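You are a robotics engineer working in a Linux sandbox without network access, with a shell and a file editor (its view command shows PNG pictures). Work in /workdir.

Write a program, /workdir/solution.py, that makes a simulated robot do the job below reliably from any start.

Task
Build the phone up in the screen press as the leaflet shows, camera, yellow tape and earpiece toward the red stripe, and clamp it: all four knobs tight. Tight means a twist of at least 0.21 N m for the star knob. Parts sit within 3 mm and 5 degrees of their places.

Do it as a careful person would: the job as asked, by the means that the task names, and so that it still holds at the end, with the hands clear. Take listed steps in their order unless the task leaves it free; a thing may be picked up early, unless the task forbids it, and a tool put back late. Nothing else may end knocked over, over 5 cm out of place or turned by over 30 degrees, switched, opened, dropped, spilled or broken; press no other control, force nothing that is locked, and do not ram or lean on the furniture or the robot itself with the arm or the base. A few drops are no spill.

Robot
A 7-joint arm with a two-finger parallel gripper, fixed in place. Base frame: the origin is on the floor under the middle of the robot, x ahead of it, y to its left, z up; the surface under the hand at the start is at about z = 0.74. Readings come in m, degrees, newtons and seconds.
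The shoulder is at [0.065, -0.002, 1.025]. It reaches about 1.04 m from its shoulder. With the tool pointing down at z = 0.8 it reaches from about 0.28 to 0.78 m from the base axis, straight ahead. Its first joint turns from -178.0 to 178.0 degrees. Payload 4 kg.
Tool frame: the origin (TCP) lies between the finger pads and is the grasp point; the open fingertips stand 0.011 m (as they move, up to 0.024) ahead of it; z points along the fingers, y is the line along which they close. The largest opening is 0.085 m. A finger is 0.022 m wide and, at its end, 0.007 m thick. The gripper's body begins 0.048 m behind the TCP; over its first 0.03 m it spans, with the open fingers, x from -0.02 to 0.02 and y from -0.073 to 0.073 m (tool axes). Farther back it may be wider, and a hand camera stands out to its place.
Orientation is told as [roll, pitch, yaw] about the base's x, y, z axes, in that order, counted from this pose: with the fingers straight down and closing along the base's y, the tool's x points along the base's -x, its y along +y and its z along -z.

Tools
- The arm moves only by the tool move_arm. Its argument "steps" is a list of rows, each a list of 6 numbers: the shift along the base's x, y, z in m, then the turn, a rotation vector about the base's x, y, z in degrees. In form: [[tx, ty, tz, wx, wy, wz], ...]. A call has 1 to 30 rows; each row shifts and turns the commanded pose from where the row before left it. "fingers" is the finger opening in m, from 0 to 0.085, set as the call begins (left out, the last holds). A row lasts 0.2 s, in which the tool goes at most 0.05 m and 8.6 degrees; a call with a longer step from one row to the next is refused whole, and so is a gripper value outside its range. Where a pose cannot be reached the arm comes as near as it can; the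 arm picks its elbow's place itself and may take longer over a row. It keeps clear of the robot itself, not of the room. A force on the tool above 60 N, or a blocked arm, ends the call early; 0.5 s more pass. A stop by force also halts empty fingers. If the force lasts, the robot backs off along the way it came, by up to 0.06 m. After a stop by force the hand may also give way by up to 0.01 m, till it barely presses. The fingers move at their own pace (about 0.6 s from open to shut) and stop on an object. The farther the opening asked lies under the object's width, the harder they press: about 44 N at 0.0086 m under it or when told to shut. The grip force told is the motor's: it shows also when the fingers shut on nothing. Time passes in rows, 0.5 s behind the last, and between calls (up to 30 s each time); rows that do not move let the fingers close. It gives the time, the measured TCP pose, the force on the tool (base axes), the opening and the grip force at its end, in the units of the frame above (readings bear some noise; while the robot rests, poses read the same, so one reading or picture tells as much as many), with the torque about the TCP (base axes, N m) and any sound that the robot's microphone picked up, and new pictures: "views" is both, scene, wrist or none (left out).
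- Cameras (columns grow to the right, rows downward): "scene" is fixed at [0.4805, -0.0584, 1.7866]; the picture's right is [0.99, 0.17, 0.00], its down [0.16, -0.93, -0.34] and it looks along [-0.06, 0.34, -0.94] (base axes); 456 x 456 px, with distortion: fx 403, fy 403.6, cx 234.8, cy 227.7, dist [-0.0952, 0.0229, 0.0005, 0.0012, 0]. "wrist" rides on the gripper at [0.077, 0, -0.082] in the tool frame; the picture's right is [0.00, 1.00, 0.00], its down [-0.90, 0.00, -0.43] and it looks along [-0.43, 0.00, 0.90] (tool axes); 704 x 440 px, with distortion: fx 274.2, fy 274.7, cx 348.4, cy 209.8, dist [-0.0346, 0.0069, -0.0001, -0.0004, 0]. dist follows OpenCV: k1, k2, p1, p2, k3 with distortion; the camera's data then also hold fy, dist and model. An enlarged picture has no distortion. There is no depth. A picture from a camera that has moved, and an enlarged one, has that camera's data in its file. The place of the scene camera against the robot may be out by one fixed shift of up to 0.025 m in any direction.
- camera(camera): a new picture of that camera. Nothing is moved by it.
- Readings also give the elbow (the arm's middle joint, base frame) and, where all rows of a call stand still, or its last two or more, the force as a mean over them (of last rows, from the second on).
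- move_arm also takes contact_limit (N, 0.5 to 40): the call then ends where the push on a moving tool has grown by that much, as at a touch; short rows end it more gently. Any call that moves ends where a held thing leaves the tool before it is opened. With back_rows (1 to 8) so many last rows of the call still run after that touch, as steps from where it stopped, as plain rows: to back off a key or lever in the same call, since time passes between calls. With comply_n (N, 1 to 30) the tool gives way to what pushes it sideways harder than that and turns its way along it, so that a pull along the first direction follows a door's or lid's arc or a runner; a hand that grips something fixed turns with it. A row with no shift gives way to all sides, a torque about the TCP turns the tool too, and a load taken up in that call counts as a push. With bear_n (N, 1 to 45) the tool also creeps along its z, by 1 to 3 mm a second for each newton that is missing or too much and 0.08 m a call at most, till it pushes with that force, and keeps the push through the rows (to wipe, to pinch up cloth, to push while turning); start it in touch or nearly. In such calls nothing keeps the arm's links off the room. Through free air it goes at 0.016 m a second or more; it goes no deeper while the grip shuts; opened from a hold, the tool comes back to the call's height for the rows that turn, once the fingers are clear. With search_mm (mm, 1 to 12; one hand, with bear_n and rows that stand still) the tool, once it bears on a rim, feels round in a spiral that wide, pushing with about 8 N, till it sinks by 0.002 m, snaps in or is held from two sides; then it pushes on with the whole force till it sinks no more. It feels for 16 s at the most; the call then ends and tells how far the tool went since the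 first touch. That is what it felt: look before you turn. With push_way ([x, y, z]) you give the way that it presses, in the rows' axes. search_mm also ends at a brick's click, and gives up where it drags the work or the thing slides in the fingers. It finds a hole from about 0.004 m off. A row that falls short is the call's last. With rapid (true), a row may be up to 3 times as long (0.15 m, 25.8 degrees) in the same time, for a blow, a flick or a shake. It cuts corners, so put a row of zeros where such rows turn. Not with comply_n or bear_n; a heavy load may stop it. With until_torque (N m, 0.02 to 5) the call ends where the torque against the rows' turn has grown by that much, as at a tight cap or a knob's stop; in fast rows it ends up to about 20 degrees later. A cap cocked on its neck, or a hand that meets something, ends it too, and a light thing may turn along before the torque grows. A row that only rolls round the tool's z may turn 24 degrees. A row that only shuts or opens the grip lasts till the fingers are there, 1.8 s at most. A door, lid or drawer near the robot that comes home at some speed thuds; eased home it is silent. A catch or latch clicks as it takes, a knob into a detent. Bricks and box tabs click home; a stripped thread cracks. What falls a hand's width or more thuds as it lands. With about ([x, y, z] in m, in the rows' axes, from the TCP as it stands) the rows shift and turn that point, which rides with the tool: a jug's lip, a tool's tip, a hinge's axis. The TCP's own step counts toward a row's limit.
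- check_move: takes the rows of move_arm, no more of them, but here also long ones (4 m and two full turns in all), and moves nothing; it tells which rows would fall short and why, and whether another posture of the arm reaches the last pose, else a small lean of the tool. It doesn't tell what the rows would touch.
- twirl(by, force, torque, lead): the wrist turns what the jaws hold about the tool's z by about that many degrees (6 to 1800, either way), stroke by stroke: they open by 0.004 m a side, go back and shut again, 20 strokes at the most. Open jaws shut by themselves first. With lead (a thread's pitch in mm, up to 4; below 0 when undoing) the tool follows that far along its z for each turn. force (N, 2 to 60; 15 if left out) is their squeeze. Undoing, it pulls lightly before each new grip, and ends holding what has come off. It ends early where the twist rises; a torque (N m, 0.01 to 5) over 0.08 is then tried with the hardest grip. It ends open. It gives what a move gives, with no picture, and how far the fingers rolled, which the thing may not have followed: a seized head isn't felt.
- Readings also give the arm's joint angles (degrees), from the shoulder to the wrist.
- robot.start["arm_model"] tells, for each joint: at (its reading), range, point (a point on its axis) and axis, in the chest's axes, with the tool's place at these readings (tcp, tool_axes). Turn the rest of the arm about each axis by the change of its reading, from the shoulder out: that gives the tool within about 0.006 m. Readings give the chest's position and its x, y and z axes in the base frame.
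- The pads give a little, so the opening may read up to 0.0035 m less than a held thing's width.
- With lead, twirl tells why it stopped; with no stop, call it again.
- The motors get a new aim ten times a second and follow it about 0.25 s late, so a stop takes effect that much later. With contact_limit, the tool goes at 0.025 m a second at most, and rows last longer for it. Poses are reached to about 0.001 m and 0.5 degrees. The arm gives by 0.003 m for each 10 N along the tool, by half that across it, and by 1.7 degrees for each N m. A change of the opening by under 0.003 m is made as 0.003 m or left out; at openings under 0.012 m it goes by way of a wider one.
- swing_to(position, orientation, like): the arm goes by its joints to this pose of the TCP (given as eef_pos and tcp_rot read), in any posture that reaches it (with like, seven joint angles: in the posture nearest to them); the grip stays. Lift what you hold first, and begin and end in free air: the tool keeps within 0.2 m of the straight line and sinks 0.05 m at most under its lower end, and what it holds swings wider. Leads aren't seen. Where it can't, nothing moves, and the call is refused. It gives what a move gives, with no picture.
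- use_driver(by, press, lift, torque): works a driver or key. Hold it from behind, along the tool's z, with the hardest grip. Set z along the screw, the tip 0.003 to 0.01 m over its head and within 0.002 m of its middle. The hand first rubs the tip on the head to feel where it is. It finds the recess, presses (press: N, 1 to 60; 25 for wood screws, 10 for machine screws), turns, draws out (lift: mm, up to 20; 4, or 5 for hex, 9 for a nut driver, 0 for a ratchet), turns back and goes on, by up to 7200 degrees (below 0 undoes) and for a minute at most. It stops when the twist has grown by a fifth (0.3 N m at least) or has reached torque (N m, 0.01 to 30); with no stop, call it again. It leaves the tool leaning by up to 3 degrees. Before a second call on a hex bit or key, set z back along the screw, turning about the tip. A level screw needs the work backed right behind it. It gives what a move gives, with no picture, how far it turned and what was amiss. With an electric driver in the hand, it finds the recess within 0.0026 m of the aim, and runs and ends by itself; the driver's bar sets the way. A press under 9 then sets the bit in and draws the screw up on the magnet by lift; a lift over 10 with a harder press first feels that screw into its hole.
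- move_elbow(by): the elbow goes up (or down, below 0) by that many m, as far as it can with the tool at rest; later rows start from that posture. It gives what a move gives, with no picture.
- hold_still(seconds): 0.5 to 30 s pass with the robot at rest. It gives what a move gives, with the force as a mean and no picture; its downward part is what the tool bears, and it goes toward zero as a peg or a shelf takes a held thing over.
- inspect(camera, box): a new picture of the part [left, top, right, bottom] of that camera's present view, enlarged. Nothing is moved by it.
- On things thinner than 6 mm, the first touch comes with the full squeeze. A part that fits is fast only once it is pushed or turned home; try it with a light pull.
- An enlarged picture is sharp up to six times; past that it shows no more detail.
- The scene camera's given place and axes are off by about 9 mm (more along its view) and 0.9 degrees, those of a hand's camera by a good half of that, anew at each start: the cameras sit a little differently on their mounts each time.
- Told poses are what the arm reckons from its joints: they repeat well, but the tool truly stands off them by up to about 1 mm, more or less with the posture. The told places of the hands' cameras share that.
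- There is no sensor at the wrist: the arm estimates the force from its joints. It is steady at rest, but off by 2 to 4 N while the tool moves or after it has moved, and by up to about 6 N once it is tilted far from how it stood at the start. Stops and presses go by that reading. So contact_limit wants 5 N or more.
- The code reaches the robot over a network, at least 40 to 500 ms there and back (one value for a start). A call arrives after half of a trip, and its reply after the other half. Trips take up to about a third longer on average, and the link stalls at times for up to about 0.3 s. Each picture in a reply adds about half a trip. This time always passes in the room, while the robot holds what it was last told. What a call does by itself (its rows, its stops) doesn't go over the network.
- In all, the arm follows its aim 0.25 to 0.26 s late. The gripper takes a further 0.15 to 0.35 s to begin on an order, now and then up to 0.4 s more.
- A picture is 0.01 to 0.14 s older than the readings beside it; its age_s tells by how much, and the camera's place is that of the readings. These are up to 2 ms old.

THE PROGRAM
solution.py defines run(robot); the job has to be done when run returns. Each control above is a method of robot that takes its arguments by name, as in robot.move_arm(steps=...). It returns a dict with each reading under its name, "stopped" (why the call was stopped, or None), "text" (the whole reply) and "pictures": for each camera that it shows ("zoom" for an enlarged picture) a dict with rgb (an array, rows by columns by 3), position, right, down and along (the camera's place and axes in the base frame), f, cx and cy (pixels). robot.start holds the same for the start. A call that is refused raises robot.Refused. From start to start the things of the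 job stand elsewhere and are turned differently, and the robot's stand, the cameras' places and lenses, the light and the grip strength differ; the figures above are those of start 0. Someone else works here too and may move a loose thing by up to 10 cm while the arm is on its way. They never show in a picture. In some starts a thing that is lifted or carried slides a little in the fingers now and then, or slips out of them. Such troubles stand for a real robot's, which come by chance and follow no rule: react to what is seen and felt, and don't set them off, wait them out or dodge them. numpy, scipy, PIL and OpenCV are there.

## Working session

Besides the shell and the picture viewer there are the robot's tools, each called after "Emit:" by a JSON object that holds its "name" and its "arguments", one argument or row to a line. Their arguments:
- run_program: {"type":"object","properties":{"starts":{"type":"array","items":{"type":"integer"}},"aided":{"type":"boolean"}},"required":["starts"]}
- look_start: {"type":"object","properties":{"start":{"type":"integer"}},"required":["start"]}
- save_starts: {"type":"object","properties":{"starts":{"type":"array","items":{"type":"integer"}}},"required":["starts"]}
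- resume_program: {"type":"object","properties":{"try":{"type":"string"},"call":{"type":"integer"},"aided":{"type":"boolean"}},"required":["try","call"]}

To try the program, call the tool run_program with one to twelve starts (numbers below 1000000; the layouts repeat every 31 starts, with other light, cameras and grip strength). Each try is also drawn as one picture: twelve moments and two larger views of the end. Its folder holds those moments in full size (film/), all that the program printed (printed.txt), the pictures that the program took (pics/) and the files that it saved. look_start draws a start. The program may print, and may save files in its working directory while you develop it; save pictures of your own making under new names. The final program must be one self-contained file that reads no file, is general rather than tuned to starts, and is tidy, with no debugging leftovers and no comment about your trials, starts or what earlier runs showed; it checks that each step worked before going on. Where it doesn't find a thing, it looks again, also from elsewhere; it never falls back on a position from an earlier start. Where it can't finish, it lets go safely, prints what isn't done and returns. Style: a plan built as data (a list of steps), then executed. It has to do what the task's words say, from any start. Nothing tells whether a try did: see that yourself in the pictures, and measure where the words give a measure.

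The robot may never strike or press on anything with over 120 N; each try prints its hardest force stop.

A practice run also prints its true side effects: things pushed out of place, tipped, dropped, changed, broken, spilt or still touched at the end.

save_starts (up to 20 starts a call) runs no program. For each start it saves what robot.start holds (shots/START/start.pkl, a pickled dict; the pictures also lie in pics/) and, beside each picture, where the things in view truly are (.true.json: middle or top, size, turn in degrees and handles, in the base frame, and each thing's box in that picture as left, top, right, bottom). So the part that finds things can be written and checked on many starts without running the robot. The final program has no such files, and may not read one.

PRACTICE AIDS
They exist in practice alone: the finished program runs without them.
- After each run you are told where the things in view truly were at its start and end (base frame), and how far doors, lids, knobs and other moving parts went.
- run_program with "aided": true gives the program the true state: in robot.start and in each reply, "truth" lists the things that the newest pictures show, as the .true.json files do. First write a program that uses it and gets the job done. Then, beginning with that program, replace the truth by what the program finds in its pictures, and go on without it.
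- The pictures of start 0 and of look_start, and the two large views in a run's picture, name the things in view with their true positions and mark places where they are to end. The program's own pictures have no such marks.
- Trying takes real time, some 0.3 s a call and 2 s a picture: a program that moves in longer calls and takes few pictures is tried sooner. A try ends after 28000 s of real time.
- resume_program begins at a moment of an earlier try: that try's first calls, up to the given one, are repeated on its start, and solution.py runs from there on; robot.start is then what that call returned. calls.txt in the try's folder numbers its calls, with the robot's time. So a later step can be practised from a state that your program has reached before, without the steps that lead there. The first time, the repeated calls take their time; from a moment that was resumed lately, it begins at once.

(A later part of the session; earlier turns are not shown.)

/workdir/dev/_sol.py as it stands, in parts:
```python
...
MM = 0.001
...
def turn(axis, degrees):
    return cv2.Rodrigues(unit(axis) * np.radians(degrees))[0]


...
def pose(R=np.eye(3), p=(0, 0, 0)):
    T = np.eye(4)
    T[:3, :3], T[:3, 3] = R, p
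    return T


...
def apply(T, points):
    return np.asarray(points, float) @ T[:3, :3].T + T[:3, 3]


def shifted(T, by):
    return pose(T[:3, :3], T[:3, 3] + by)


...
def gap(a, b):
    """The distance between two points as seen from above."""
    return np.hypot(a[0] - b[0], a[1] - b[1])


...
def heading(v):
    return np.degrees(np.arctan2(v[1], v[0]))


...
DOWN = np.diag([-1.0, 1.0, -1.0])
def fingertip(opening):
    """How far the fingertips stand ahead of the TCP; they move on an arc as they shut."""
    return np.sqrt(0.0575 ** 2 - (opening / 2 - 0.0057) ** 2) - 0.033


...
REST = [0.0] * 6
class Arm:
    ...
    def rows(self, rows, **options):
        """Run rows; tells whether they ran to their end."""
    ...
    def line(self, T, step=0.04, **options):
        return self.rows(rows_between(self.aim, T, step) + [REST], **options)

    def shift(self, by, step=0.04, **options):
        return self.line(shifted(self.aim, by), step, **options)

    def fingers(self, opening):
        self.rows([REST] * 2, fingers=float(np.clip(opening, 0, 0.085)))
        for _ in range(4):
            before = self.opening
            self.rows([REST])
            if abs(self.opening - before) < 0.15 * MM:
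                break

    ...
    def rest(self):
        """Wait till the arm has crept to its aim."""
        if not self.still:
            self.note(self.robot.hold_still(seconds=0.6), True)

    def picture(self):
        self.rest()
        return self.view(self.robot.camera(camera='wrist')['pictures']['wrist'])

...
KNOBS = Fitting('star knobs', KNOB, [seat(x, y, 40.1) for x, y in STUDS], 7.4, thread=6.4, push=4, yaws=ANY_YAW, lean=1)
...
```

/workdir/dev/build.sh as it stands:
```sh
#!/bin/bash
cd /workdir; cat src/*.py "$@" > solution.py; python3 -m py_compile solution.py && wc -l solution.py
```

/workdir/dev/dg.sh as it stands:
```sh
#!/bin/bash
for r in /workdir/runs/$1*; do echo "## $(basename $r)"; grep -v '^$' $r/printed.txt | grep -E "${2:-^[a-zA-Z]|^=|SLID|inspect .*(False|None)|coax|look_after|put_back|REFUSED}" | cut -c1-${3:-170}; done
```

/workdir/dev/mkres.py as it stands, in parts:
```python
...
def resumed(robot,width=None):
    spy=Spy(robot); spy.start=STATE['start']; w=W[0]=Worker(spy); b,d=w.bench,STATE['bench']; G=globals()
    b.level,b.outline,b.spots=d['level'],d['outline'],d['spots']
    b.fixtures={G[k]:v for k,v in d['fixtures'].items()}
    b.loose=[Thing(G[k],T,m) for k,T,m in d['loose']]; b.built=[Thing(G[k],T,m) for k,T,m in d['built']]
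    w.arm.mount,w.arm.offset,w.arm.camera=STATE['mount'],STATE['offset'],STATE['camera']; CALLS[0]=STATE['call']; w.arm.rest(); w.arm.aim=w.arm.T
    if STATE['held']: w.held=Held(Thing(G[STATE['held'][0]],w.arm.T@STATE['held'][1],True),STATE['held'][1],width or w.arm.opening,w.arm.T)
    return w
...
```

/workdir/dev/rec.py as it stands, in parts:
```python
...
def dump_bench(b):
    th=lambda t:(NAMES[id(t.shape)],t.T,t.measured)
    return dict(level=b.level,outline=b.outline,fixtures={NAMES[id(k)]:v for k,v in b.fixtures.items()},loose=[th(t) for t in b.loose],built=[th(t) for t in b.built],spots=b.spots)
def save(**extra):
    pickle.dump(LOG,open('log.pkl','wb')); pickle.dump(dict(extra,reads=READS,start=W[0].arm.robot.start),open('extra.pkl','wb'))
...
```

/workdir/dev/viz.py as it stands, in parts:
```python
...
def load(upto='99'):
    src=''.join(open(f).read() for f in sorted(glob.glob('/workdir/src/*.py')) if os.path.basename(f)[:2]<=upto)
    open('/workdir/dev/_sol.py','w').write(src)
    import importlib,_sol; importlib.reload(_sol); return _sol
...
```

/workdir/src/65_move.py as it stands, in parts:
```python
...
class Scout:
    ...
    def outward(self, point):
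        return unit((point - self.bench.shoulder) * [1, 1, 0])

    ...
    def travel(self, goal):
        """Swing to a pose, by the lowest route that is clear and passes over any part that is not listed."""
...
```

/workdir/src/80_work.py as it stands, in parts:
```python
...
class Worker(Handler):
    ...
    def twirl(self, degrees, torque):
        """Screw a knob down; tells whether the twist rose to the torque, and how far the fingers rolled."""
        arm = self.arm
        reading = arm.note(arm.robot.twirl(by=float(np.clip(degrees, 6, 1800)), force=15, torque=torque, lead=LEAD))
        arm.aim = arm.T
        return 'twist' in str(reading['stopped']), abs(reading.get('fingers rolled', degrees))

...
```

Emit:
{"name": "run_program", "arguments": {
  "starts": [2,5,6,8,9]
}}

```text
start 2: the program ran to its end; ended at 2582 s after 1044 calls; force stops 0; side effects: none; picture: runs/031_start2/film.png
truly, at the start (base frame, m): gold phone housing middle [0.126, 0.516, 0.76], turned -41.0 degrees; blue logic board middle [0.035, 0.635, 0.758], turned -41.0 degrees; flat phone battery middle [0.107, 0.718, 0.758], turned -41.0 degrees; new phone screen middle [0.185, 0.584, 0.758], turned -41.0 degrees; orange pressure pad middle [0.244, 0.652, 0.76], turned -41.0 degrees; blue corner stop middle [0.511, 0.185, 0.759], turned -137.0 degrees; blue corner stop middle [0.554, 0.268, 0.759], turned 165.0 degrees; blue corner stop middle [0.61, 0.015, 0.751], turned 121.0 degrees; blue corner stop middle [0.497, 0.018, 0.751], turned 120.0 degrees; clamp bar middle [0.482, 0.331, 0.761], turned -45.0 degrees; clamp bar middle [0.522, 0.291, 0.761], turned -45.0 degrees; yellow spacer middle [0.333, 0.282, 0.745], turned -69.0 degrees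; yellow spacer middle [0.71, 0.291, 0.745], turned -123.0 degrees; yellow spacer middle [0.734, 0.101, 0.745], turned 125.0 degrees; yellow spacer middle [0.603, 0.215, 0.753], turned -135.0 degrees; star knob middle [0.192, 0.357, 0.75], turned -93.0 degrees
truly, at the end (base frame, m): gold phone housing middle [0.333, 0.431, 0.762], turned -45.0 degrees; new phone screen middle [0.332, 0.432, 0.767], turned -45.0 degrees; orange pressure pad middle [0.333, 0.432, 0.774], turned -45.0 degrees; blue corner stop middle [0.309, 0.495, 0.761], turned 45.0 degrees; blue corner stop middle [0.269, 0.455, 0.76], turned 135.0 degrees; blue corner stop middle [0.356, 0.368, 0.76], turned -135.0 degrees; blue corner stop middle [0.396, 0.408, 0.76], turned -46.0 degrees; clamp bar middle [0.355, 0.409, 0.783], turned -46.0 degrees; clamp bar middle [0.31, 0.453, 0.783], turned 135.0 degrees; yellow spacer middle [0.343, 0.487, 0.793], turned 35.0 degrees; yellow spacer middle [0.321, 0.376, 0.793], turned 93.0 degrees; yellow spacer middle [0.277, 0.421, 0.793], turned -160.0 degrees; yellow spacer middle [0.389, 0.442, 0.793], turned 107.0 degrees; star knob middle [0.388, 0.442, 0.808], turned 89.0 degrees; star knob middle [0.277, 0.421, 0.808], turned 45.0 degrees; star knob middle [0.322, 0.375, 0.808], turned -140.0 degrees

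start 5: the program ran to its end; ended at 3919 s after 1539 calls; force stops 0; side effects: none; picture: runs/031_start5/film.png
truly, at the start (base frame, m): gold phone housing middle [0.19, 0.412, 0.76], turned -40.0 degrees; blue logic board middle [0.097, 0.529, 0.758], turned -40.0 degrees; flat phone battery middle [0.167, 0.613, 0.758], turned -40.0 degrees; new phone screen middle [0.248, 0.481, 0.758], turned -40.0 degrees; orange pressure pad middle [0.306, 0.55, 0.76], turned -40.0 degrees; blue corner stop middle [0.649, 0.001, 0.759], turned 133.0 degrees; blue corner stop middle [0.299, 0.267, 0.751], turned 19.0 degrees; blue corner stop middle [0.427, 0.098, 0.751], turned -120.0 degrees; blue corner stop middle [0.538, 0.337, 0.746], turned -143.0 degrees; clamp bar middle [0.553, 0.26, 0.761], turned -45.0 degrees; clamp bar middle [0.593, 0.221, 0.761], turned -45.0 degrees; yellow spacer middle [0.772, 0.16, 0.753], turned -142.0 degrees; yellow spacer middle [0.651, 0.139, 0.753], turned 4.0 degrees; yellow spacer middle [0.724, 0.017, 0.745], turned -17.0 degrees; yellow spacer middle [0.739, 0.32, 0.745], turned -4.0 degrees; star knob middle [0.677, 0.3, 0.754], turned 138.0 degrees
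truly, at the end (base frame, m): gold phone housing middle [0.403, 0.361, 0.762], turned -45.0 degrees; new phone screen middle [0.403, 0.361, 0.767], turned -45.0 degrees; orange pressure pad middle [0.403, 0.36, 0.774], turned 135.0 degrees; blue corner stop middle [0.34, 0.384, 0.76], turned 134.0 degrees; blue corner stop middle [0.38, 0.424, 0.76], turned 44.0 degrees; blue corner stop middle [0.427, 0.297, 0.76], turned -135.0 degrees; blue corner stop middle [0.466, 0.337, 0.76], turned -44.0 degrees; clamp bar middle [0.426, 0.339, 0.783], turned 135.0 degrees; clamp bar middle [0.38, 0.383, 0.783], turned 135.0 degrees; yellow spacer middle [0.46, 0.372, 0.793], turned -134.0 degrees; yellow spacer middle [0.347, 0.35, 0.793], turned 30.0 degrees; yellow spacer middle [0.392, 0.305, 0.793], turned -108.0 degrees; yellow spacer middle [0.414, 0.416, 0.793], turned -141.0 degrees; star knob middle [0.459, 0.371, 0.808], turned -34.0 degrees; star knob middle [0.392, 0.305, 0.808], turned 117.0 degrees; star knob middle [0.414, 0.416, 0.808], turned 150.0 degrees

start 6: the program ran to its end; ended at 2846 s after 1104 calls; force stops 0; side effects: none; picture: runs/031_start6/film.png
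truly, at the start (base frame, m): gold phone housing middle [0.179, 0.429, 0.76], turned -45.0 degrees; blue logic board middle [0.096, 0.553, 0.758], turned -45.0 degrees; flat phone battery middle [0.174, 0.631, 0.758], turned -45.0 degrees; new phone screen middle [0.243, 0.492, 0.758], turned -45.0 degrees; orange pressure pad middle [0.306, 0.556, 0.76], turned -45.0 degrees; blue corner stop middle [0.76, 0.176, 0.759], turned 96.0 degrees; blue corner stop middle [0.631, -0.1, 0.751], turned 56.0 degrees; blue corner stop middle [0.613, 0.145, 0.759], turned -138.0 degrees; blue corner stop middle [0.713, 0.008, 0.751], turned 30.0 degrees; clamp bar middle [0.553, 0.26, 0.761], turned -45.0 degrees; clamp bar middle [0.593, 0.22, 0.761], turned -45.0 degrees; yellow spacer middle [0.443, 0.478, 0.745], turned 149.0 degrees; yellow spacer middle [0.656, 0.159, 0.753], turned -16.0 degrees; yellow spacer middle [0.292, 0.334, 0.745], turned -175.0 degrees; yellow spacer middle [0.486, 0.414, 0.745], turned 34.0 degrees; star knob middle [0.536, 0.372, 0.75], turned 11.0 degrees
truly, at the end (base frame, m): gold phone housing middle [0.404, 0.36, 0.762], turned -45.0 degrees; new phone screen middle [0.403, 0.361, 0.767], turned -45.0 degrees; orange pressure pad middle [0.402, 0.36, 0.774], turned 135.0 degrees; blue corner stop middle [0.426, 0.297, 0.76], turned -135.0 degrees; blue corner stop middle [0.34, 0.384, 0.76], turned 135.0 degrees; blue corner stop middle [0.38, 0.424, 0.76], turned 45.0 degrees; blue corner stop middle [0.467, 0.337, 0.76], turned -45.0 degrees; clamp bar middle [0.426, 0.338, 0.783], turned 135.0 degrees; clamp bar middle [0.381, 0.383, 0.783], turned 135.0 degrees; yellow spacer middle [0.348, 0.35, 0.793], turned -87.0 degrees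; yellow spacer middle [0.414, 0.416, 0.793], turned 162.0 degrees; yellow spacer middle [0.393, 0.305, 0.793], turned 46.0 degrees; yellow spacer middle [0.459, 0.371, 0.793], turned -117.0 degrees; star knob middle [0.459, 0.371, 0.808], turned -167.0 degrees; star knob middle [0.414, 0.416, 0.808], turned -66.0 degrees; star knob middle [0.347, 0.35, 0.808], turned 147.0 degrees

start 8: the program ran to its end; ended at 2517 s after 1190 calls; force stops 0; side effects: none; picture: runs/031_start8/film.png
truly, at the start (base frame, m): gold phone housing middle [0.196, 0.454, 0.76], turned -39.0 degrees; blue logic board middle [0.102, 0.571, 0.758], turned -39.0 degrees; flat phone battery middle [0.171, 0.656, 0.758], turned -39.0 degrees; new phone screen middle [0.253, 0.524, 0.758], turned -39.0 degrees; orange pressure pad middle [0.31, 0.593, 0.76], turned -39.0 degrees; blue corner stop middle [0.668, 0.178, 0.759], turned -59.0 degrees; blue corner stop middle [0.576, -0.054, 0.751], turned 135.0 degrees; blue corner stop middle [0.77, 0.091, 0.751], turned 113.0 degrees; blue corner stop middle [0.628, -0.03, 0.751], turned -156.0 degrees; clamp bar middle [0.553, 0.26, 0.761], turned -45.0 degrees; clamp bar middle [0.593, 0.22, 0.761], turned -45.0 degrees; yellow spacer middle [0.436, 0.535, 0.745], turned 69.0 degrees; yellow spacer middle [0.358, 0.221, 0.745], turned 67.0 degrees; yellow spacer middle [0.583, 0.383, 0.745], turned 99.0 degrees; yellow spacer middle [0.419, 0.132, 0.753], turned 115.0 degrees; star knob middle [0.456, 0.459, 0.75], turned -68.0 degrees
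truly, at the end (base frame, m): gold phone housing middle [0.404, 0.361, 0.762], turned -45.0 degrees; new phone screen middle [0.404, 0.361, 0.767], turned -45.0 degrees; orange pressure pad middle [0.404, 0.361, 0.774], turned -45.0 degrees; blue corner stop middle [0.38, 0.424, 0.761], turned 46.0 degrees; blue corner stop middle [0.467, 0.337, 0.76], turned -46.0 degrees; blue corner stop middle [0.427, 0.298, 0.76], turned -135.0 degrees; blue corner stop middle [0.34, 0.384, 0.76], turned 135.0 degrees; clamp bar middle [0.426, 0.338, 0.783], turned -46.0 degrees; clamp bar middle [0.381, 0.383, 0.783], turned 135.0 degrees; yellow spacer middle [0.414, 0.416, 0.793], turned -22.0 degrees; yellow spacer middle [0.459, 0.372, 0.793], turned 169.0 degrees; yellow spacer middle [0.347, 0.35, 0.793], turned 96.0 degrees; yellow spacer middle [0.393, 0.305, 0.793], turned 120.0 degrees; star knob middle [0.459, 0.371, 0.808], turned 139.0 degrees; star knob middle [0.347, 0.35, 0.808], turned -36.0 degrees; star knob middle [0.414, 0.416, 0.808], turned 99.0 degrees

start 9: the program ran to its end; ended at 2598 s after 1206 calls; force stops 0; side effects: none; picture: runs/031_start9/film.png
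truly, at the start (base frame, m): gold phone housing middle [0.241, 0.506, 0.76], turned -48.0 degrees; blue logic board middle [0.166, 0.635, 0.758], turned -48.0 degrees; flat phone battery middle [0.247, 0.709, 0.758], turned -48.0 degrees; new phone screen middle [0.308, 0.566, 0.758], turned -48.0 degrees; orange pressure pad middle [0.375, 0.626, 0.76], turned -48.0 degrees; blue corner stop middle [0.594, 0.354, 0.751], turned 91.0 degrees; blue corner stop middle [0.661, 0.423, 0.751], turned -13.0 degrees; blue corner stop middle [0.871, 0.193, 0.746], turned -84.0 degrees; blue corner stop middle [0.658, 0.147, 0.759], turned 24.0 degrees; clamp bar middle [0.624, 0.331, 0.761], turned -45.0 degrees; clamp bar middle [0.663, 0.291, 0.761], turned -45.0 degrees; yellow spacer middle [0.776, 0.084, 0.745], turned -154.0 degrees; yellow spacer middle [0.356, 0.365, 0.745], turned -111.0 degrees; yellow spacer middle [0.732, 0.199, 0.753], turned 16.0 degrees; yellow spacer middle [0.56, 0.505, 0.745], turned -86.0 degrees; star knob middle [0.557, 0.257, 0.758], turned 127.0 degrees
truly, at the end (base frame, m): gold phone housing middle [0.474, 0.431, 0.762], turned -45.0 degrees; new phone screen middle [0.474, 0.431, 0.767], turned -45.0 degrees; orange pressure pad middle [0.473, 0.431, 0.774], turned 135.0 degrees; blue corner stop middle [0.45, 0.495, 0.76], turned 45.0 degrees; blue corner stop middle [0.41, 0.455, 0.76], turned 135.0 degrees; blue corner stop middle [0.537, 0.408, 0.76], turned -45.0 degrees; blue corner stop middle [0.497, 0.368, 0.76], turned -134.0 degrees; clamp bar middle [0.497, 0.409, 0.783], turned 135.0 degrees; clamp bar middle [0.452, 0.454, 0.783], turned 135.0 degrees; yellow spacer middle [0.485, 0.487, 0.793], turned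 87.0 degrees; yellow spacer middle [0.464, 0.376, 0.793], turned -13.0 degrees; yellow spacer middle [0.418, 0.421, 0.793], turned -62.0 degrees; yellow spacer middle [0.53, 0.442, 0.793], turned 147.0 degrees; star knob middle [0.53, 0.442, 0.808], turned -95.0 degrees; star knob middle [0.463, 0.375, 0.808], turned -14.0 degrees; star knob middle [0.484, 0.487, 0.808], turned -16.0 degrees
```

```bash
cd /workdir; dev/dg.sh 031 | grep -v '^==' ; grep -v '^$' runs/031_start2/printed.txt | sed -n '/== star knobs/,$p' | grep -vE 'sight|settle|regard' | cut -c1-260
```

```text
## 031_start2
 regard #119 p35 SLID 0.63 [-0.08 -0.01  0.38 -0.    2.34  0.18]
 regard #131 p39 SLID 0.92 [ 0.18  0.29 -0.04 -0.   -3.07  1.15]
DONE
t 2581.6 real 1083.0590710639954 cpu 76.568930684
## 031_start5
 regard #145 p39 SLID 0.85 [-0.61  0.25  0.26 -0.69 -6.38 -0.47]
 regard #200 p50 SLID 0.95 [-1.72  0.37  1.02  0.02 -0.01  0.05]
corner stops: the part is not where it was
corner stops: the fingers met something on their way to the part
   REFUSED swing_to it found no way there; nothing moved
corner stops: the fingers met something on their way to the part
 regard #700 p191 SLID 0.88 [ 0.12 -0.15 -0.85  0.03  0.35 -0.1 ]
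 regard #1221 p343 SLID 0.77 [ 0.28  0.31 -0.86  0.06 -1.62 -0.  ]
TROUBLE the knobs do not get tight
t 3918.6 real 1691.9973969459534 cpu 102.588275002
## 031_start6
 regard #194 p54 SLID 0.94 [-1.09  0.54  4.05  0.04 -1.2  -0.34]
 regard #596 p185 SLID 0.91 [-1.62  0.04  2.92  0.13  0.46 -0.05]
 regard #850 p257 SLID 0.73 [ 0.41  0.05 -0.58 -0.05 -2.44 -0.36]
star knobs: the part does not sit in the fingers as it should
 put_back #900 p271 
 regard #1005 p304 SLID 0.74 [ 0.41  0.06 -0.36 -0.08 -2.17 -0.19]
DONE
t 2845.9 real 1103.016137123108 cpu 83.806731893
## 031_start8
 regard #561 p177 SLID 0.57 [ 1.93  0.11  0.86  0.02  1.29 -0.07]
clamp bars: the part does not sit in the fingers as it should
 put_back #590 p185 
 regard #669 p209 SLID 1.00 [-0.07 -0.   -2.43  0.01  0.13 -0.  ]
spacers: the part is not where it was
star knobs: the part does not sit in the fingers as it should
 put_back #1005 p306 
 regard #1029 p312 SLID 0.73 [ 0.51  0.07 -0.52 -0.01 -2.89 -0.05]
DONE
t 2517.3 real 1130.7708656787872 cpu 105.839238374
## 031_start9
corner stops: the part is not where it was
 regard #221 p65 SLID 0.89 [-0.26  0.01  2.58 -0.06 -0.73  0.04]
 regard #427 p125 SLID 0.98 [ 0.39 -0.02  2.46  0.77 -5.99  0.13]
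   REFUSED swing_to it found no way there; nothing moved
star knobs: the fingers met something on their way to the part
 regard #1022 p303 SLID 0.77 [ 1.1   0.09 -1.82 -0.01 -0.37  0.08]
star knobs: the fingers met something on their way to the part
 regard #1104 p326 SLID 0.82 [ 0.17  0.3  -1.74 -0.05 -0.98 -0.49]
DONE
t 2597.5 real 1065.2453186511993 cpu 98.809291625
== star knobs
 examine_small #769 p235 KNOB True [191.6 356.3 739.4] yaw 27.1 tilt 0.0
 choose #769 p235 w28+12 0>0 seat
 pick #781 p237 op 28.3 grip 39
 lower #794 p241 short 0.3 lag [-0.06  1.04  0.96] F [-0.2  0.3  0.6]
   #797 twirl {'by': 1612.8000000000002, 'force': 15, 'torque': 0.08, 'lead': 1.25} -> None [387.6 441.5 832.3] F [-0.1, -0.4, -0.1] M [0.13, 0.14, -0.03] op 42.1  {'fingers rolled': 910.0, 'strokes': 6}
 let_go #797 [30.4 47.7 44.6] yaw 79.6 tilt 2.8 F [-0.1 -0.4 -0.1]
 measure #807 p246 0.76 high 3.7 [-0.06 -0.17  3.48] [ 0.6  0.8 48.1]
 inspect #807 p246 True
 examine_small #814 p249 KNOB True [495.9 422.9 739.4] yaw 23.7 tilt 0.0
 choose #814 p249 w28+12 0>0 seat
 pick #826 p251 op 28.3 grip 32
 lower #837 p255 short 0.2 lag [-0.02  0.04  0.69] F [-1.1 -0.7  0.1]
   #840 twirl {'by': 1612.8000000000002, 'force': 15, 'torque': 0.08, 'lead': 1.25} -> None [321.2 375.1 834.1] F [0.1, 0.7, 0.1] M [-0.04, 0.1, -0.1] op 42.1  {'fingers rolled': 920.0, 'strokes': 6}
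 let_go #840 [ 31.2 -46.4  45.3] yaw 99.8 tilt 1.0 F [0.1 0.7 0.1]
 measure #850 p260 0.87 high 3.9 [-0.35  0.1   3.74] [ 0.7  0.  39.6]
 inspect #850 p260 True
 examine_small #857 p263 KNOB True [555.5 -11.3 739.4] yaw 42.9 tilt 0.0
 choose #857 p263 w28+12 0>0 seat
 pick #869 p265 op 28.9 grip 32
 lower #880 p269 short -0.4 lag [-0.14  0.03  0.04] F [-1.9 -1.2 -0.3]
   #883 twirl {'by': 1612.8000000000002, 'force': 15, 'torque': 0.08, 'lead': 1.25} -> None [277.2 420.5 833. ] F [-1.3, -0.2, 0.1] M [0.06, -0.26, -0.07] op 42.1  {'fingers rolled': 940.0, 'strokes': 6}
 let_go #883 [-32.3 -45.7  44.4] yaw 79.7 tilt 0.3 F [-1.3 -0.2  0.1]
 measure #893 p274 0.84 high 3.8 [-0.35  0.04  3.61] [ 0.5  0.4 19. ]
 inspect #893 p274 True
 examine_small #902 p277 KNOB True [749.5 323.3 739.4] yaw 21.1 tilt 0.0
 choose #902 p277 w28+12 10>6 down [560.  139.3 748. ] yaw 72.6 tilt 4.4
 pick #916 p279 op 28.3 grip 32
 let_go #923 [367.3 -42.9  -8.7] yaw 117.6 tilt 4.5 F [-0.5 -0.3 -0.5]
 examine_small #933 p283 KNOB True [560.  138.1 747.5] yaw 12.5 tilt 0.0
 choose #933 p283 w28+12 0>0 seat
 pick #945 p285 op 28.3 grip 32
 lower #956 p289 short 0.6 lag [-0.04  0.26  1.12] F [ 0.6  0.4 -0.7]
   #959 twirl {'by': 1612.8000000000002, 'force': 15, 'torque': 0.08, 'lead': 1.25} -> None [342.3 486.2 832.1] F [-0.3, -0.1, -1.2] M [0.16, -0.06, -0.01] op 42.1  {'fingers rolled': 930.0, 'strokes': 6}
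 let_go #959 [-33.2  46.5  43.2] yaw 120.2 tilt 0.4 F [-0.3 -0.1 -1.2]
 measure #969 p294 0.82 high 3.5 [-0.3   0.01  3.32] [ 0.6  0.4 29.9]
 inspect #969 p294 True
== clamp
   #974 twirl {'by': 950.0493116464196, 'force': 15, 'torque': 0.4, 'lead': 1.25} -> None [275.9 419.9 828.1] F [-0.4, -0.5, -0.3] M [0.22, -0.02, 0.04] op 42.1  {'fingers rolled': 950.0, 'strokes': 6}
   #981 twirl {'by': 910.85348759698, 'force': 15, 'torque': 0.4, 'lead': 1.25} -> None [387.9 441.  827.1] F [-0.4, 0.1, 0.3] M [0.04, 0.0, 0.19] op 41.6  {'fingers rolled': 911.0, 'strokes': 6}
   #988 twirl {'by': 987.998394934638, 'force': 15, 'torque': 0.4, 'lead': 1.25} -> the twist at the wrist rose to the torque asked for [321.8 374.3 828.4] F [-0.7, -0.8, -0.1] M [0.22, 0.08, 0.11] op 42.1  {'fingers rolled': 876.0, 'strokes': 7}
   #994 twirl {'by': 864.5925790449551, 'force': 15, 'torque': 0.4, 'lead': 1.25} -> None [343.4 485.9 828.4] F [-0.4, 0.5, -1.2] M [0.02, 0.01, 0.09] op 40.8  {'fingers rolled': 706.0, 'strokes': 9}
   #1001 twirl {'by': 140.0, 'force': 15, 'torque': 0.4, 'lead': 1.25} -> the twist at the wrist rose to the torque asked for [276.6 419.6 829.5] F [-0.7, -0.4, 0.4] M [0.17, -0.15, -0.11] op 41.6  {'fingers rolled': 1.0, 'strokes': 2}
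   #1007 twirl {'by': 140.0, 'force': 15, 'torque': 0.4, 'lead': 1.25} -> the twist at the wrist rose to the torque asked for [388.3 440.8 830.3] F [-0.2, -0.1, -0.2] M [0.18, -0.02, -0.01] op 42.4  {'fingers rolled': 1.0, 'strokes': 2}
   #1013 twirl {'by': 140.0, 'force': 15, 'torque': 0.4, 'lead': 1.25} -> the twist at the wrist rose to the torque asked for [321.8 374.5 830.1] F [-1.3, 0.6, -1.0] M [0.01, -0.11, 0.1] op 41.1  {'fingers rolled': 17.0, 'strokes': 2}
   #1019 twirl {'by': 140.0, 'force': 15, 'torque': 0.4, 'lead': 1.25} -> the twist at the wrist rose to the torque asked for [342.8 486.1 828.9] F [-0.1, -1.1, -0.1] M [0.22, 0.12, 0.07] op 42.4  {'fingers rolled': 35.0, 'strokes': 2}
   #1025 twirl {'by': 140.0, 'force': 15, 'torque': 0.4, 'lead': 1.25} -> the twist at the wrist rose to the torque asked for [276.4 419.5 829.6] F [-1.0, 1.3, -0.7] M [-0.03, 0.06, 0.03] op 41.6  {'fingers rolled': 1.0, 'strokes': 2}
   #1031 twirl {'by': 140.0, 'force': 15, 'torque': 0.4, 'lead': 1.25} -> the twist at the wrist rose to the torque asked for [388.1 440.9 830.7] F [-1.4, -1.1, 0.5] M [0.23, -0.13, 0.07] op 42.4  {'fingers rolled': 1.0, 'strokes': 2}
   #1037 twirl {'by': 140.0, 'force': 15, 'torque': 0.4, 'lead': 1.25} -> the twist at the wrist rose to the torque asked for [321.4 374.7 829.9] F [-1.4, -0.7, -0.5] M [0.16, 0.02, -0.02] op 42.4  {'fingers rolled': 1.0, 'strokes': 2}
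   #1043 twirl {'by': 140.0, 'force': 15, 'torque': 0.4, 'lead': 1.25} -> the twist at the wrist rose to the torque asked for [342.8 486.2 830.1] F [-1.9, -0.4, -0.3] M [0.22, -0.12, 0.16] op 42.4  {'fingers rolled': 1.0, 'strokes': 2}
DONE
t 2581.6 real 1083.0590710639954 cpu 76.568930684
```

View /workdir/runs/031_start2/film.png

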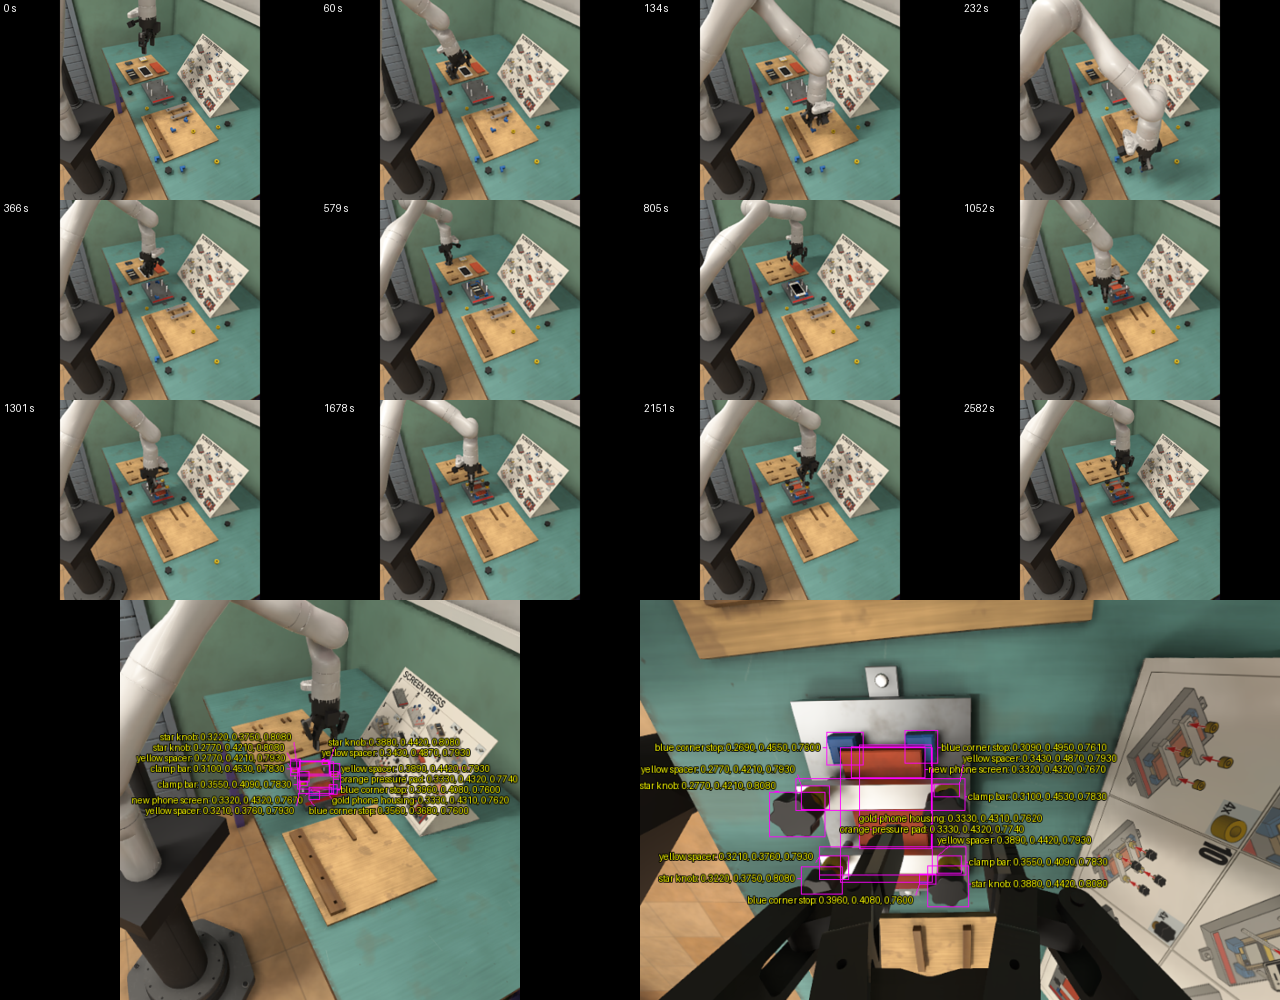

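```bash
cd /workdir; for s in 5 6 8 9; do echo "## $s"; grep -v '^$' runs/031_start$s/printed.txt | sed -n '/== clamp$/,$p' | sed -e "s/'force': 15, 'torque': 0.4, 'lead': 1.25//; s/the twist at the wrist rose to the torque asked for/ROSE/; s/'fingers rolled'/rolled/" | cut -c1-200 | head -$([ $s = 5 ] && echo 34 || echo 13); done; python3 - <<'E'
import pickle
E=pickle.load(open('/workdir/runs/031_start2/extra.pkl','rb'))
for c,n,k,o in E['reads']:
    if n=='twirl' and c in (797,988,994,1001): print(c,o['text'][:900],'\n')
E
```

```text
## 5
== clamp
   #1252 twirl {'by': 948.712890849321, } -> None [346.2 350.  826.3] F [-1.7, 0.4, 0.0] M [-0.2, -0.47, -0.21] op 42.1  {rolled: 949.0, 'strokes': 6}
   #1259 twirl {'by': 928.0691337454376, } -> None [457.8 371.9 826.2] F [-1.2, 0.8, -1.2] M [-0.04, -0.18, -0.12] op 41.3  {rolled: 928.0, 'strokes': 6}
   #1266 twirl {'by': 921.1953610512954, } -> it turns too hard, or the strokes slip, at about 0.36 N m [392.  304.7 825.6] F [-1.5, 0.9, -0.9] M [-0.15, -0.16, -0.17] op 42.1  {rolled: 800.0, 'stroke
   #1273 twirl {'by': 950.8201701500409, } -> it turns too hard, or the strokes slip, at about 0.32 N m [412.9 416.1 825.8] F [-1.2, 1.1, -0.9] M [-0.22, -0.15, -0.12] op 41.0  {rolled: 752.0, 'stroke
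   #1280 twirl {'by': 140.0, } -> ROSE [346.  350.1 830.2] F [-1.3, 0.5, -0.4] M [-0.06, -0.21, -0.16] op 42.1  {rolled: 1.0, 'strokes': 2}
   #1286 twirl {'by': 140.0, } -> None [457.3 371.6 830. ] F [-0.8, -0.2, -0.3] M [0.16, -0.13, -0.28] op 41.3  {rolled: 140.0, 'strokes': 3}
   #1292 twirl {'by': 140.0, } -> ROSE [391.5 303.9 830.4] F [-0.1, -0.4, -0.8] M [-0.07, -0.06, -0.25] op 42.1  {rolled: 29.0, 'strokes': 2}
   #1298 twirl {'by': 140.0, } -> None [412.4 416.5 830. ] F [-0.5, -0.3, -1.1] M [0.07, -0.17, -0.19] op 42.5  {rolled: 140.0, 'strokes': 2}
   #1304 twirl {'by': 140.0, } -> None [346.4 349.5 829.9] F [-1.5, 0.7, 0.2] M [-0.08, -0.13, -0.06] op 42.1  {rolled: 140.0, 'strokes': 3}
   #1310 twirl {'by': 140.0, } -> ROSE [458.  371.2 830.2] F [-1.0, 0.2, -0.4] M [-0.08, -0.36, -0.18] op 42.1  {rolled: 29.0, 'strokes': 2}
   #1316 twirl {'by': 140.0, } -> ROSE [391.3 305.  829.9] F [-1.6, 0.9, -1.2] M [-0.2, -0.4, -0.33] op 41.7  {rolled: 29.0, 'strokes': 2}
   #1322 twirl {'by': 140.0, } -> ROSE [413.1 416.1 830.4] F [-1.2, 0.9, -0.1] M [-0.11, -0.14, -0.1] op 42.1  {rolled: 2.0, 'strokes': 2}
   #1328 twirl {'by': 140.0, } -> ROSE [346.2 349.6 830. ] F [-1.4, 0.9, -1.3] M [-0.06, -0.13, -0.27] op 41.7  {rolled: 85.0, 'strokes': 4}
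   #1334 twirl {'by': 140.0, } -> None [458.  371.3 830.1] F [-0.8, -0.6, -1.3] M [0.01, -0.2, -0.12] op 41.3  {rolled: 140.0, 'strokes': 3}
   #1340 twirl {'by': 140.0, } -> ROSE [391.5 304.8 830.2] F [-1.5, -0.2, -1.2] M [-0.06, -0.4, -0.12] op 42.1  {rolled: 29.0, 'strokes': 2}
   #1346 twirl {'by': 140.0, } -> None [412.7 416.2 829.8] F [-0.5, 0.8, -0.6] M [-0.18, -0.11, -0.08] op 42.1  {rolled: 140.0, 'strokes': 3}
   #1352 twirl {'by': 140.0, } -> None [346.8 349.7 830.1] F [-1.9, 0.3, -0.3] M [-0.2, -0.3, -0.32] op 42.1  {rolled: 140.0, 'strokes': 3}
   #1358 twirl {'by': 140.0, } -> ROSE [457.8 371.5 830.1] F [-1.5, -0.8, 1.2] M [0.09, -0.2, -0.21] op 41.7  {rolled: 1.0, 'strokes': 2}
   #1364 twirl {'by': 140.0, } -> ROSE [391.5 304.7 830.2] F [-0.7, -0.3, -0.6] M [-0.18, -0.07, -0.24] op 41.7  {rolled: 29.0, 'strokes': 2}
   #1370 twirl {'by': 140.0, } -> ROSE [412.9 416.1 830.3] F [-1.7, -0.5, -0.4] M [-0.07, -0.16, -0.04] op 41.7  {rolled: 2.0, 'strokes': 2}
   #1376 twirl {'by': 140.0, } -> None [345.5 349.1 829.7] F [-1.1, 0.1, 0.1] M [-0.24, -0.06, -0.07] op 42.1  {rolled: 140.0, 'strokes': 3}
   #1382 twirl {'by': 140.0, } -> ROSE [457.9 371.5 830.5] F [-1.2, -1.3, 0.1] M [0.13, -0.19, -0.15] op 41.7  {rolled: 2.0, 'strokes': 2}
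   #1388 twirl {'by': 140.0, } -> ROSE [391.3 304.5 830.1] F [0.0, 0.1, 0.4] M [-0.08, -0.1, 0.0] op 41.7  {rolled: 29.0, 'strokes': 2}
   #1394 twirl {'by': 140.0, } -> ROSE [412.7 417.2 830.3] F [-1.0, -0.5, 0.6] M [0.08, -0.28, -0.17] op 42.1  {rolled: 2.0, 'strokes': 2}
   #1400 twirl {'by': 140.0, } -> ROSE [346.1 349.8 830.2] F [-1.3, 0.3, -0.9] M [-0.12, -0.23, -0.2] op 41.7  {rolled: 1.0, 'strokes': 2}
   #1406 twirl {'by': 140.0, } -> ROSE [458.  371.3 829.9] F [-1.2, 1.4, -0.7] M [-0.36, -0.23, -0.28] op 41.7  {rolled: 2.0, 'strokes': 2}
   #1412 twirl {'by': 140.0, } -> ROSE [391.6 304.6 830.4] F [-0.7, 0.1, -0.1] M [-0.09, -0.12, -0.17] op 41.7  {rolled: 29.0, 'strokes': 2}
   #1418 twirl {'by': 140.0, } -> ROSE [413.  416.2 830.4] F [-1.3, 0.7, -0.6] M [-0.09, -0.25, -0.26] op 41.7  {rolled: 2.0, 'strokes': 2}
   #1424 twirl {'by': 140.0, } -> None [345.8 348.9 830. ] F [-2.0, 0.4, -1.0] M [-0.18, -0.41, -0.21] op 42.1  {rolled: 140.0, 'strokes': 3}
   #1430 twirl {'by': 140.0, } -> None [458.  371.3 829.3] F [-1.4, 0.5, -1.0] M [-0.07, -0.24, -0.21] op 41.3  {rolled: 140.0, 'strokes': 3}
   #1436 twirl {'by': 140.0, } -> ROSE [391.6 304.3 830.2] F [-1.3, 0.6, -1.3] M [-0.25, -0.1, -0.01] op 42.1  {rolled: 29.0, 'strokes': 2}
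   #1442 twirl {'by': 140.0, } -> ROSE [412.6 416.4 830.3] F [-1.8, 0.5, -0.4] M [0.0, -0.42, -0.22] op 41.7  {rolled: 2.0, 'strokes': 2}
   #1448 twirl {'by': 140.0, } -> None [345.7 349.6 829.5] F [-1.7, 0.3, -0.5] M [-0.03, -0.27, -0.22] op 42.1  {rolled: 140.0, 'strokes': 3}
## 6
== clamp
   #1035 twirl {'by': 1079.2266334426079, } -> None [348.  350.  829.4] F [-0.2, 0.1, -0.1] M [-0.03, 0.08, 0.13] op 41.6  {rolled: 1020.0, 'strokes': 6}
   #1042 twirl {'by': 1014.9107062206849, } -> None [459.3 371.2 828.3] F [-0.4, -0.9, 0.3] M [0.07, 0.0, 0.15] op 41.6  {rolled: 1010.0, 'strokes': 6}
   #1049 twirl {'by': 865.9145666736973, } -> None [393.  304.9 829. ] F [0.5, -0.8, 2.0] M [0.02, 0.17, 0.0] op 41.9  {rolled: 866.0, 'strokes': 6}
   #1055 twirl {'by': 921.5997703502401, } -> ROSE [414.5 416.8 829.7] F [-0.6, 0.4, -0.7] M [-0.12, 0.09, 0.08] op 41.6  {rolled: 885.0, 'strokes': 7}
   #1061 twirl {'by': 140.0, } -> ROSE [347.6 349.9 831.9] F [-0.3, -0.9, 0.8] M [0.07, 0.07, 0.04] op 41.6  {rolled: 37.0, 'strokes': 2}
   #1067 twirl {'by': 140.0, } -> ROSE [459.1 371.  831.6] F [2.1, -1.6, 1.2] M [0.23, 0.4, -0.02] op 41.3  {rolled: 67.0, 'strokes': 3}
   #1073 twirl {'by': 140.0, } -> ROSE [392.6 305.6 830.8] F [0.0, -1.9, 0.9] M [0.33, 0.1, 0.08] op 41.6  {rolled: 2.0, 'strokes': 2}
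   #1079 twirl {'by': 140.0, } -> ROSE [413.6 416.8 830.8] F [0.2, -1.4, 1.8] M [0.14, 0.11, 0.06] op 42.2  {rolled: 1.0, 'strokes': 2}
   #1085 twirl {'by': 140.0, } -> ROSE [347.7 349.9 831.2] F [0.6, -0.2, 1.2] M [-0.07, 0.16, 0.05] op 42.2  {rolled: 1.0, 'strokes': 2}
   #1091 twirl {'by': 140.0, } -> ROSE [459.7 370.6 830.4] F [1.2, -0.9, 1.7] M [0.12, 0.3, 0.08] op 41.9  {rolled: 1.0, 'strokes': 2}
   #1097 twirl {'by': 140.0, } -> ROSE [392.8 304.8 830.6] F [0.9, 0.4, 2.4] M [-0.13, 0.12, 0.09] op 41.3  {rolled: 1.0, 'strokes': 2}
   #1103 twirl {'by': 140.0, } -> ROSE [414.  416.3 830.9] F [0.6, -1.1, 1.4] M [0.1, 0.24, -0.02] op 42.2  {rolled: 1.0, 'strokes': 2}
## 8
== clamp
   #1096 twirl {'by': 984.0086151252896, } -> None [347.4 349.6 829.3] F [-0.5, 0.7, 1.1] M [0.06, -0.27, 0.01] op 42.1  {rolled: 984.0, 'strokes': 6}
   #1103 twirl {'by': 891.6767132803426, } -> None [459.5 370.9 829.3] F [-0.2, 0.4, 0.6] M [0.34, -0.36, 0.0] op 41.8  {rolled: 892.0, 'strokes': 6}
   #1110 twirl {'by': 937.3378779469971, } -> ROSE [392.9 304.6 829.6] F [-1.5, -0.7, 0.0] M [0.22, -0.38, -0.09] op 42.5  {rolled: 875.0, 'strokes': 7}
   #1116 twirl {'by': 1048.3571315557601, } -> None [412.9 416.6 829.6] F [-1.7, 1.0, 0.7] M [0.24, -0.63, -0.02] op 42.1  {rolled: 706.0, 'strokes': 6}
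   #1123 twirl {'by': 140.0, } -> ROSE [347.7 348.9 831. ] F [-0.8, 0.6, 0.4] M [0.25, -0.44, -0.01] op 42.5  {rolled: 16.0, 'strokes': 2}
   #1129 twirl {'by': 140.0, } -> ROSE [459.4 370.3 831.4] F [-0.5, 0.0, 0.6] M [0.23, -0.26, 0.06] op 41.8  {rolled: 1.0, 'strokes': 2}
   #1135 twirl {'by': 140.0, } -> ROSE [392.8 304.4 831. ] F [-0.6, -0.2, 0.7] M [0.32, -0.19, 0.04] op 41.8  {rolled: 1.0, 'strokes': 2}
   #1141 twirl {'by': 140.0, } -> None [414.1 415.9 830.9] F [-1.4, 0.4, 1.8] M [0.33, -0.45, 0.12] op 41.8  {rolled: 140.0, 'strokes': 2}
   #1147 twirl {'by': 140.0, } -> ROSE [347.  349.8 831.1] F [-0.5, 1.5, 0.9] M [0.21, -0.25, -0.06] op 42.5  {rolled: 1.0, 'strokes': 2}
   #1153 twirl {'by': 140.0, } -> ROSE [459.3 370.5 830.7] F [-1.2, 0.7, 1.0] M [0.11, -0.36, -0.01] op 41.8  {rolled: 1.0, 'strokes': 2}
   #1159 twirl {'by': 140.0, } -> ROSE [392.9 303.6 831.4] F [-1.5, 0.5, 0.0] M [0.2, -0.25, -0.05] op 42.5  {rolled: 1.0, 'strokes': 2}
   #1165 twirl {'by': 140.0, } -> None [414.7 415.4 830.8] F [-0.2, 0.7, 1.4] M [0.1, -0.24, -0.03] op 42.5  {rolled: 140.0, 'strokes': 2}
## 9
== clamp
   #1135 twirl {'by': 958.6220359625405, } -> None [417.8 420.7 829.4] F [0.0, -0.3, -0.7] M [0.03, -0.12, 0.07] op 42.0  {rolled: 959.0, 'strokes': 6}
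   #1142 twirl {'by': 1398.1212460730842, } -> None [529.7 441.4 829.9] F [-0.6, -1.1, -0.2] M [0.1, -0.14, 0.06] op 42.0  {rolled: 990.0, 'strokes': 6}
   #1149 twirl {'by': 916.6382202670097, } -> None [463.6 375.2 828.4] F [0.8, -1.1, -0.7] M [0.19, 0.02, 0.14] op 41.7  {rolled: 917.0, 'strokes': 6}
   #1156 twirl {'by': 904.8412977757882, } -> None [484.4 487.1 830. ] F [0.1, -1.2, -0.4] M [0.15, -0.07, 0.02] op 41.7  {rolled: 810.0, 'strokes': 6}
   #1163 twirl {'by': 140.0, } -> ROSE [417.8 420.7 831.6] F [0.7, -1.5, -1.2] M [0.18, 0.11, 0.13] op 42.3  {rolled: 1.0, 'strokes': 2}
   #1169 twirl {'by': 140.0, } -> ROSE [529.7 441.7 833.2] F [0.5, -0.6, 0.1] M [0.04, 0.02, 0.02] op 42.0  {rolled: 87.0, 'strokes': 3}
   #1175 twirl {'by': 140.0, } -> ROSE [463.1 375.2 831.7] F [0.3, -0.9, -0.8] M [0.06, 0.05, -0.11] op 42.0  {rolled: 0.0, 'strokes': 2}
   #1181 twirl {'by': 140.0, } -> ROSE [484.2 487.2 832. ] F [0.7, -1.2, -0.7] M [0.16, 0.03, 0.09] op 41.7  {rolled: 41.0, 'strokes': 2}
   #1187 twirl {'by': 140.0, } -> ROSE [418.  420.8 832.1] F [1.0, -0.7, -1.5] M [0.07, 0.19, -0.01] op 42.0  {rolled: 1.0, 'strokes': 2}
   #1193 twirl {'by': 140.0, } -> ROSE [529.8 441.7 833.9] F [1.7, -1.3, 0.2] M [0.16, 0.25, 0.08] op 41.7  {rolled: 1.0, 'strokes': 2}
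   #1199 twirl {'by': 140.0, } -> ROSE [462.9 375.8 831.6] F [0.3, -0.8, 0.2] M [0.12, 0.05, 0.11] op 42.3  {rolled: 1.0, 'strokes': 2}
   #1205 twirl {'by': 140.0, } -> ROSE [485.  486.4 831.2] F [0.6, -1.6, -0.8] M [0.21, 0.1, 0.1] op 42.0  {rolled: 2.0, 'strokes': 2}
797 t: 1539.6
eef_pos: [0.3876, 0.4415, 0.8323]
tcp_rot: [-0.2, -1.4, 34.1]
wrist_force: [-0.1, -0.4, -0.1]
mean force: [-0.05, -0.5, -0.2]
wrist_torque: [0.13, 0.14, -0.03]
opening: 0.0421
gripper_force: 0.0
joint angles: [76.1, 48.5, 40.8, 84.0, -34.2, 59.0, -173.7]
elbow: [0.1429, 0.307, 1.3001]
chest position: [-0.0001, 0.0001, 1.0246]
chest axes: [[1.0, 0.0, 0.0], [0.0, 1.0, 0.0], [0.0, 0.0, 1.0]]
fingers rolled: 910.0
strokes: 6 

988 t: 2305.8
eef_pos: [0.3218, 0.3743, 0.8284]
tcp_rot: [-0.7, -0.2, -144.2]
wrist_force: [-0.7, -0.8, -0.1]
mean force: [-0.74, -0.78, -0.18]
wrist_torque: [0.22, 0.08, 0.11]
opening: 0.0421
gripper_force: 0.1
joint angles: [55.9, 35.2, 2.2, 102.0, -3.0, 42.8, -16.1]
elbow: [0.2011, 0.1981, 1.3681]
chest position: [-0.0001, 0.0001, 1.0246]
chest axes: [[1.0, 0.0, 0.0], [0.0, 1.0, 0.0], [0.0, 0.0, 1.0]]
fingers rolled: 876.0
strokes: 7
stopped: the twist at the wrist rose to the torque asked for 

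994 t: 2398.8
eef_pos: [0.3434, 0.4859, 0.8284]
tcp_rot: [0.1, 0.1, 164.0]
wrist_force: [-0.4, 0.5, -1.2]
mean force: [-0.43, 0.58, -1.18]
wrist_torque: [0.02, 0.01, 0.09]
opening: 0.0408
gripper_force: 0.0
joint angles: [65.8, 46.3, 11.1, 78.6, -9.6, 56.0, -68.7]
elbow: [0.1901, 0.2761, 1.315]
chest position: [-0.0001, 0.0001, 1.0246]
chest axes: [[1.0, 0.0, 0.0], [0.0, 1.0, 0.0], [0.0, 0.0, 1.0]]
fingers rolled: 706.0
strokes: 9 

1001 t: 2427.9
eef_pos: [0.2766, 0.4196, 0.8295]
tcp_rot: [0.0, 0.1, -31.5]
wrist_force: [-0.7, -0.4, 0.4]
mean force: [-1.0, -0.36, 0.2]
wrist_torque: [0.17, -0.15, -0.11]
opening: 0.0416
gripper_force: 0.0
joint angles: [60.6, 36.7, -2.8, 98.6, 2.3, 44.7, 84.0]
elbow: [0.1879, 0.2159, 1.362]
chest position: [-0.0001, 0.0001, 1.0246]
chest axes: [[1.0, 0.0, 0.0], [0.0, 1.0, 0.0], [0.0, 0.0, 1.0]]
fingers rolled: 1.0
strokes: 2
stopped: the twist at the wrist rose to the torque asked for 
```

```bash
cd /workdir; grep -v '^$' runs/031_start5/printed.txt | grep -E 'pick|inspect' | tail -12;  grep -v '^$' runs/031_start5/printed.txt | grep -E 'pick' | awk '{print $NF}' | tr '\n' ' '; for s in 2 6 8 9; do echo; grep -v '^$' runs/031_start$s/printed.txt | grep -E '^ pick' | awk '{print $NF}' | tr '\n' ' '; done; echo; sed -n '1244,1256p' runs/031_start5/calls.txt | cut -c1-200
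```

```text
 pick #985 p275 op 18.7 grip 23
 inspect #1014 p284 True
 pick #1033 p289 op 28.5 grip 21
 pick #1063 p295 op 28.5 grip 22
 pick #1094 p301 op 28.5 grip 26
 inspect #1117 p310 True
 pick #1136 p315 op 28.5 grip 22
 inspect #1160 p324 True
 pick #1179 p329 op 28.5 grip 22
 inspect #1203 p338 True
 pick #1222 p343 op 28.5 grip 22
 inspect #1247 p352 True
22 22 27 22 22 21 22 22 27 26 21 22 26 26 27 23 22 21 20 23 22 23 21 22 26 22 22 22 
32 32 32 32 39 39 40 39 36 34 32 31 31 34 31 39 32 32 32 32 
40 33 40 33 40 41 41 40 40 30 34 32 32 31 28 29 40 33 41 33 40 
36 30 30 30 37 36 36 36 22 28 29 29 31 28 31 28 36 30 30 30 36 29 
29 29 29 35 29 29 30 35 35 35 34 30 29 26 26 28 28 35 29 35 29 28 35 
1244 2511.3 s hold_still
1245 2511.6 s inspect
1246 2512.1 s inspect
1247 2513.8 s move_arm
1248 2514.8 s move_arm
1249 2524.2 s swing_to
1250 2526.6 s move_arm
1251 2590.6 s twirl
1252 2592.3 s move_arm
1253 2593.4 s move_arm
1254 2594.4 s move_arm
1255 2597.0 s swing_to
1256 2609.3 s swing_to
```

```bash
cd /workdir; python3 dev/mkres.py 031_start5 1247; cat > dev/t8.py <<'E'
def run(robot):
    w=resumed(robot); arm=w.arm; b=w.bench; P=b.press
    seats=[P@KNOBS.seats[k] for k in (0,2,1,3)]
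    def truth(T):
        arm.picture(); t=[t for t in arm.robot.truth if 'knob' in t['name']]
        t=min(t,key=lambda t:gap(t['centre'],T[:3,3])); return t
    try:
        for rnd in range(2):
          for S0 in seats:
            T=pose(turn(Z,heading(w.outward(S0[:3,3]))-90+60)@DOWN,apply(S0,[0,0,(7 if rnd==0 else 5)*MM+fingertip(0.0285)]))
            arm.fingers(0.042); w.travel(shifted(T,0.03*Z)); print('knob',truth(S0)); arm.line(T,0.005,contact_limit=10)
            if rnd==0:
                for _ in range(3):
                    if w.twirl(1200,0.08)[0]: break
                print(arm.reading['text'].split('strokes')[1]); arm.line(shifted(T,-2*MM*Z))
            arm.rest(); print('open',arm.reading['wrist_torque'],truth(S0)['yaw'])
            arm.fingers(0); print('shut',arm.reading['wrist_torque'],arm.opening,arm.reading['gripper_force'],truth(S0)['yaw'])
            for k in range(20 if rnd==0 else 8):
                arm.rows([[0,0,0,0,0,-5]]+[REST]*3); r=arm.reading
                print('  roll',5*k+5,'yaw %.1f'%r['tcp_rot'][2],'M',r['wrist_torque'],'op %.1f'%(arm.opening*1e3),r['gripper_force'],truth(S0)['yaw'] if k%2 else '')
            arm.fingers(0.042); print('open',arm.reading['wrist_torque'],truth(S0))
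            arm.shift(0.03*Z)
    finally:
        save(bench=dump_bench(w.bench),mount=w.arm.mount); print('\n'*3000)
E
dev/build.sh dev/rec.py dev/_state.py dev/t8.py
```

```text
inspect 1247 None ['STOP', 'STOP', 'STOP', 'STOP', 'HOUSING', 'BOARD', 'BATTERY', 'SCREEN', 'PAD', 'BAR', 'BAR', 'SPACER', 'SPACER', 'SPACER', 'SPACER', 'KNOB', 'KNOB', 'KNOB', 'KNOB'] []
2230 solution.py
```

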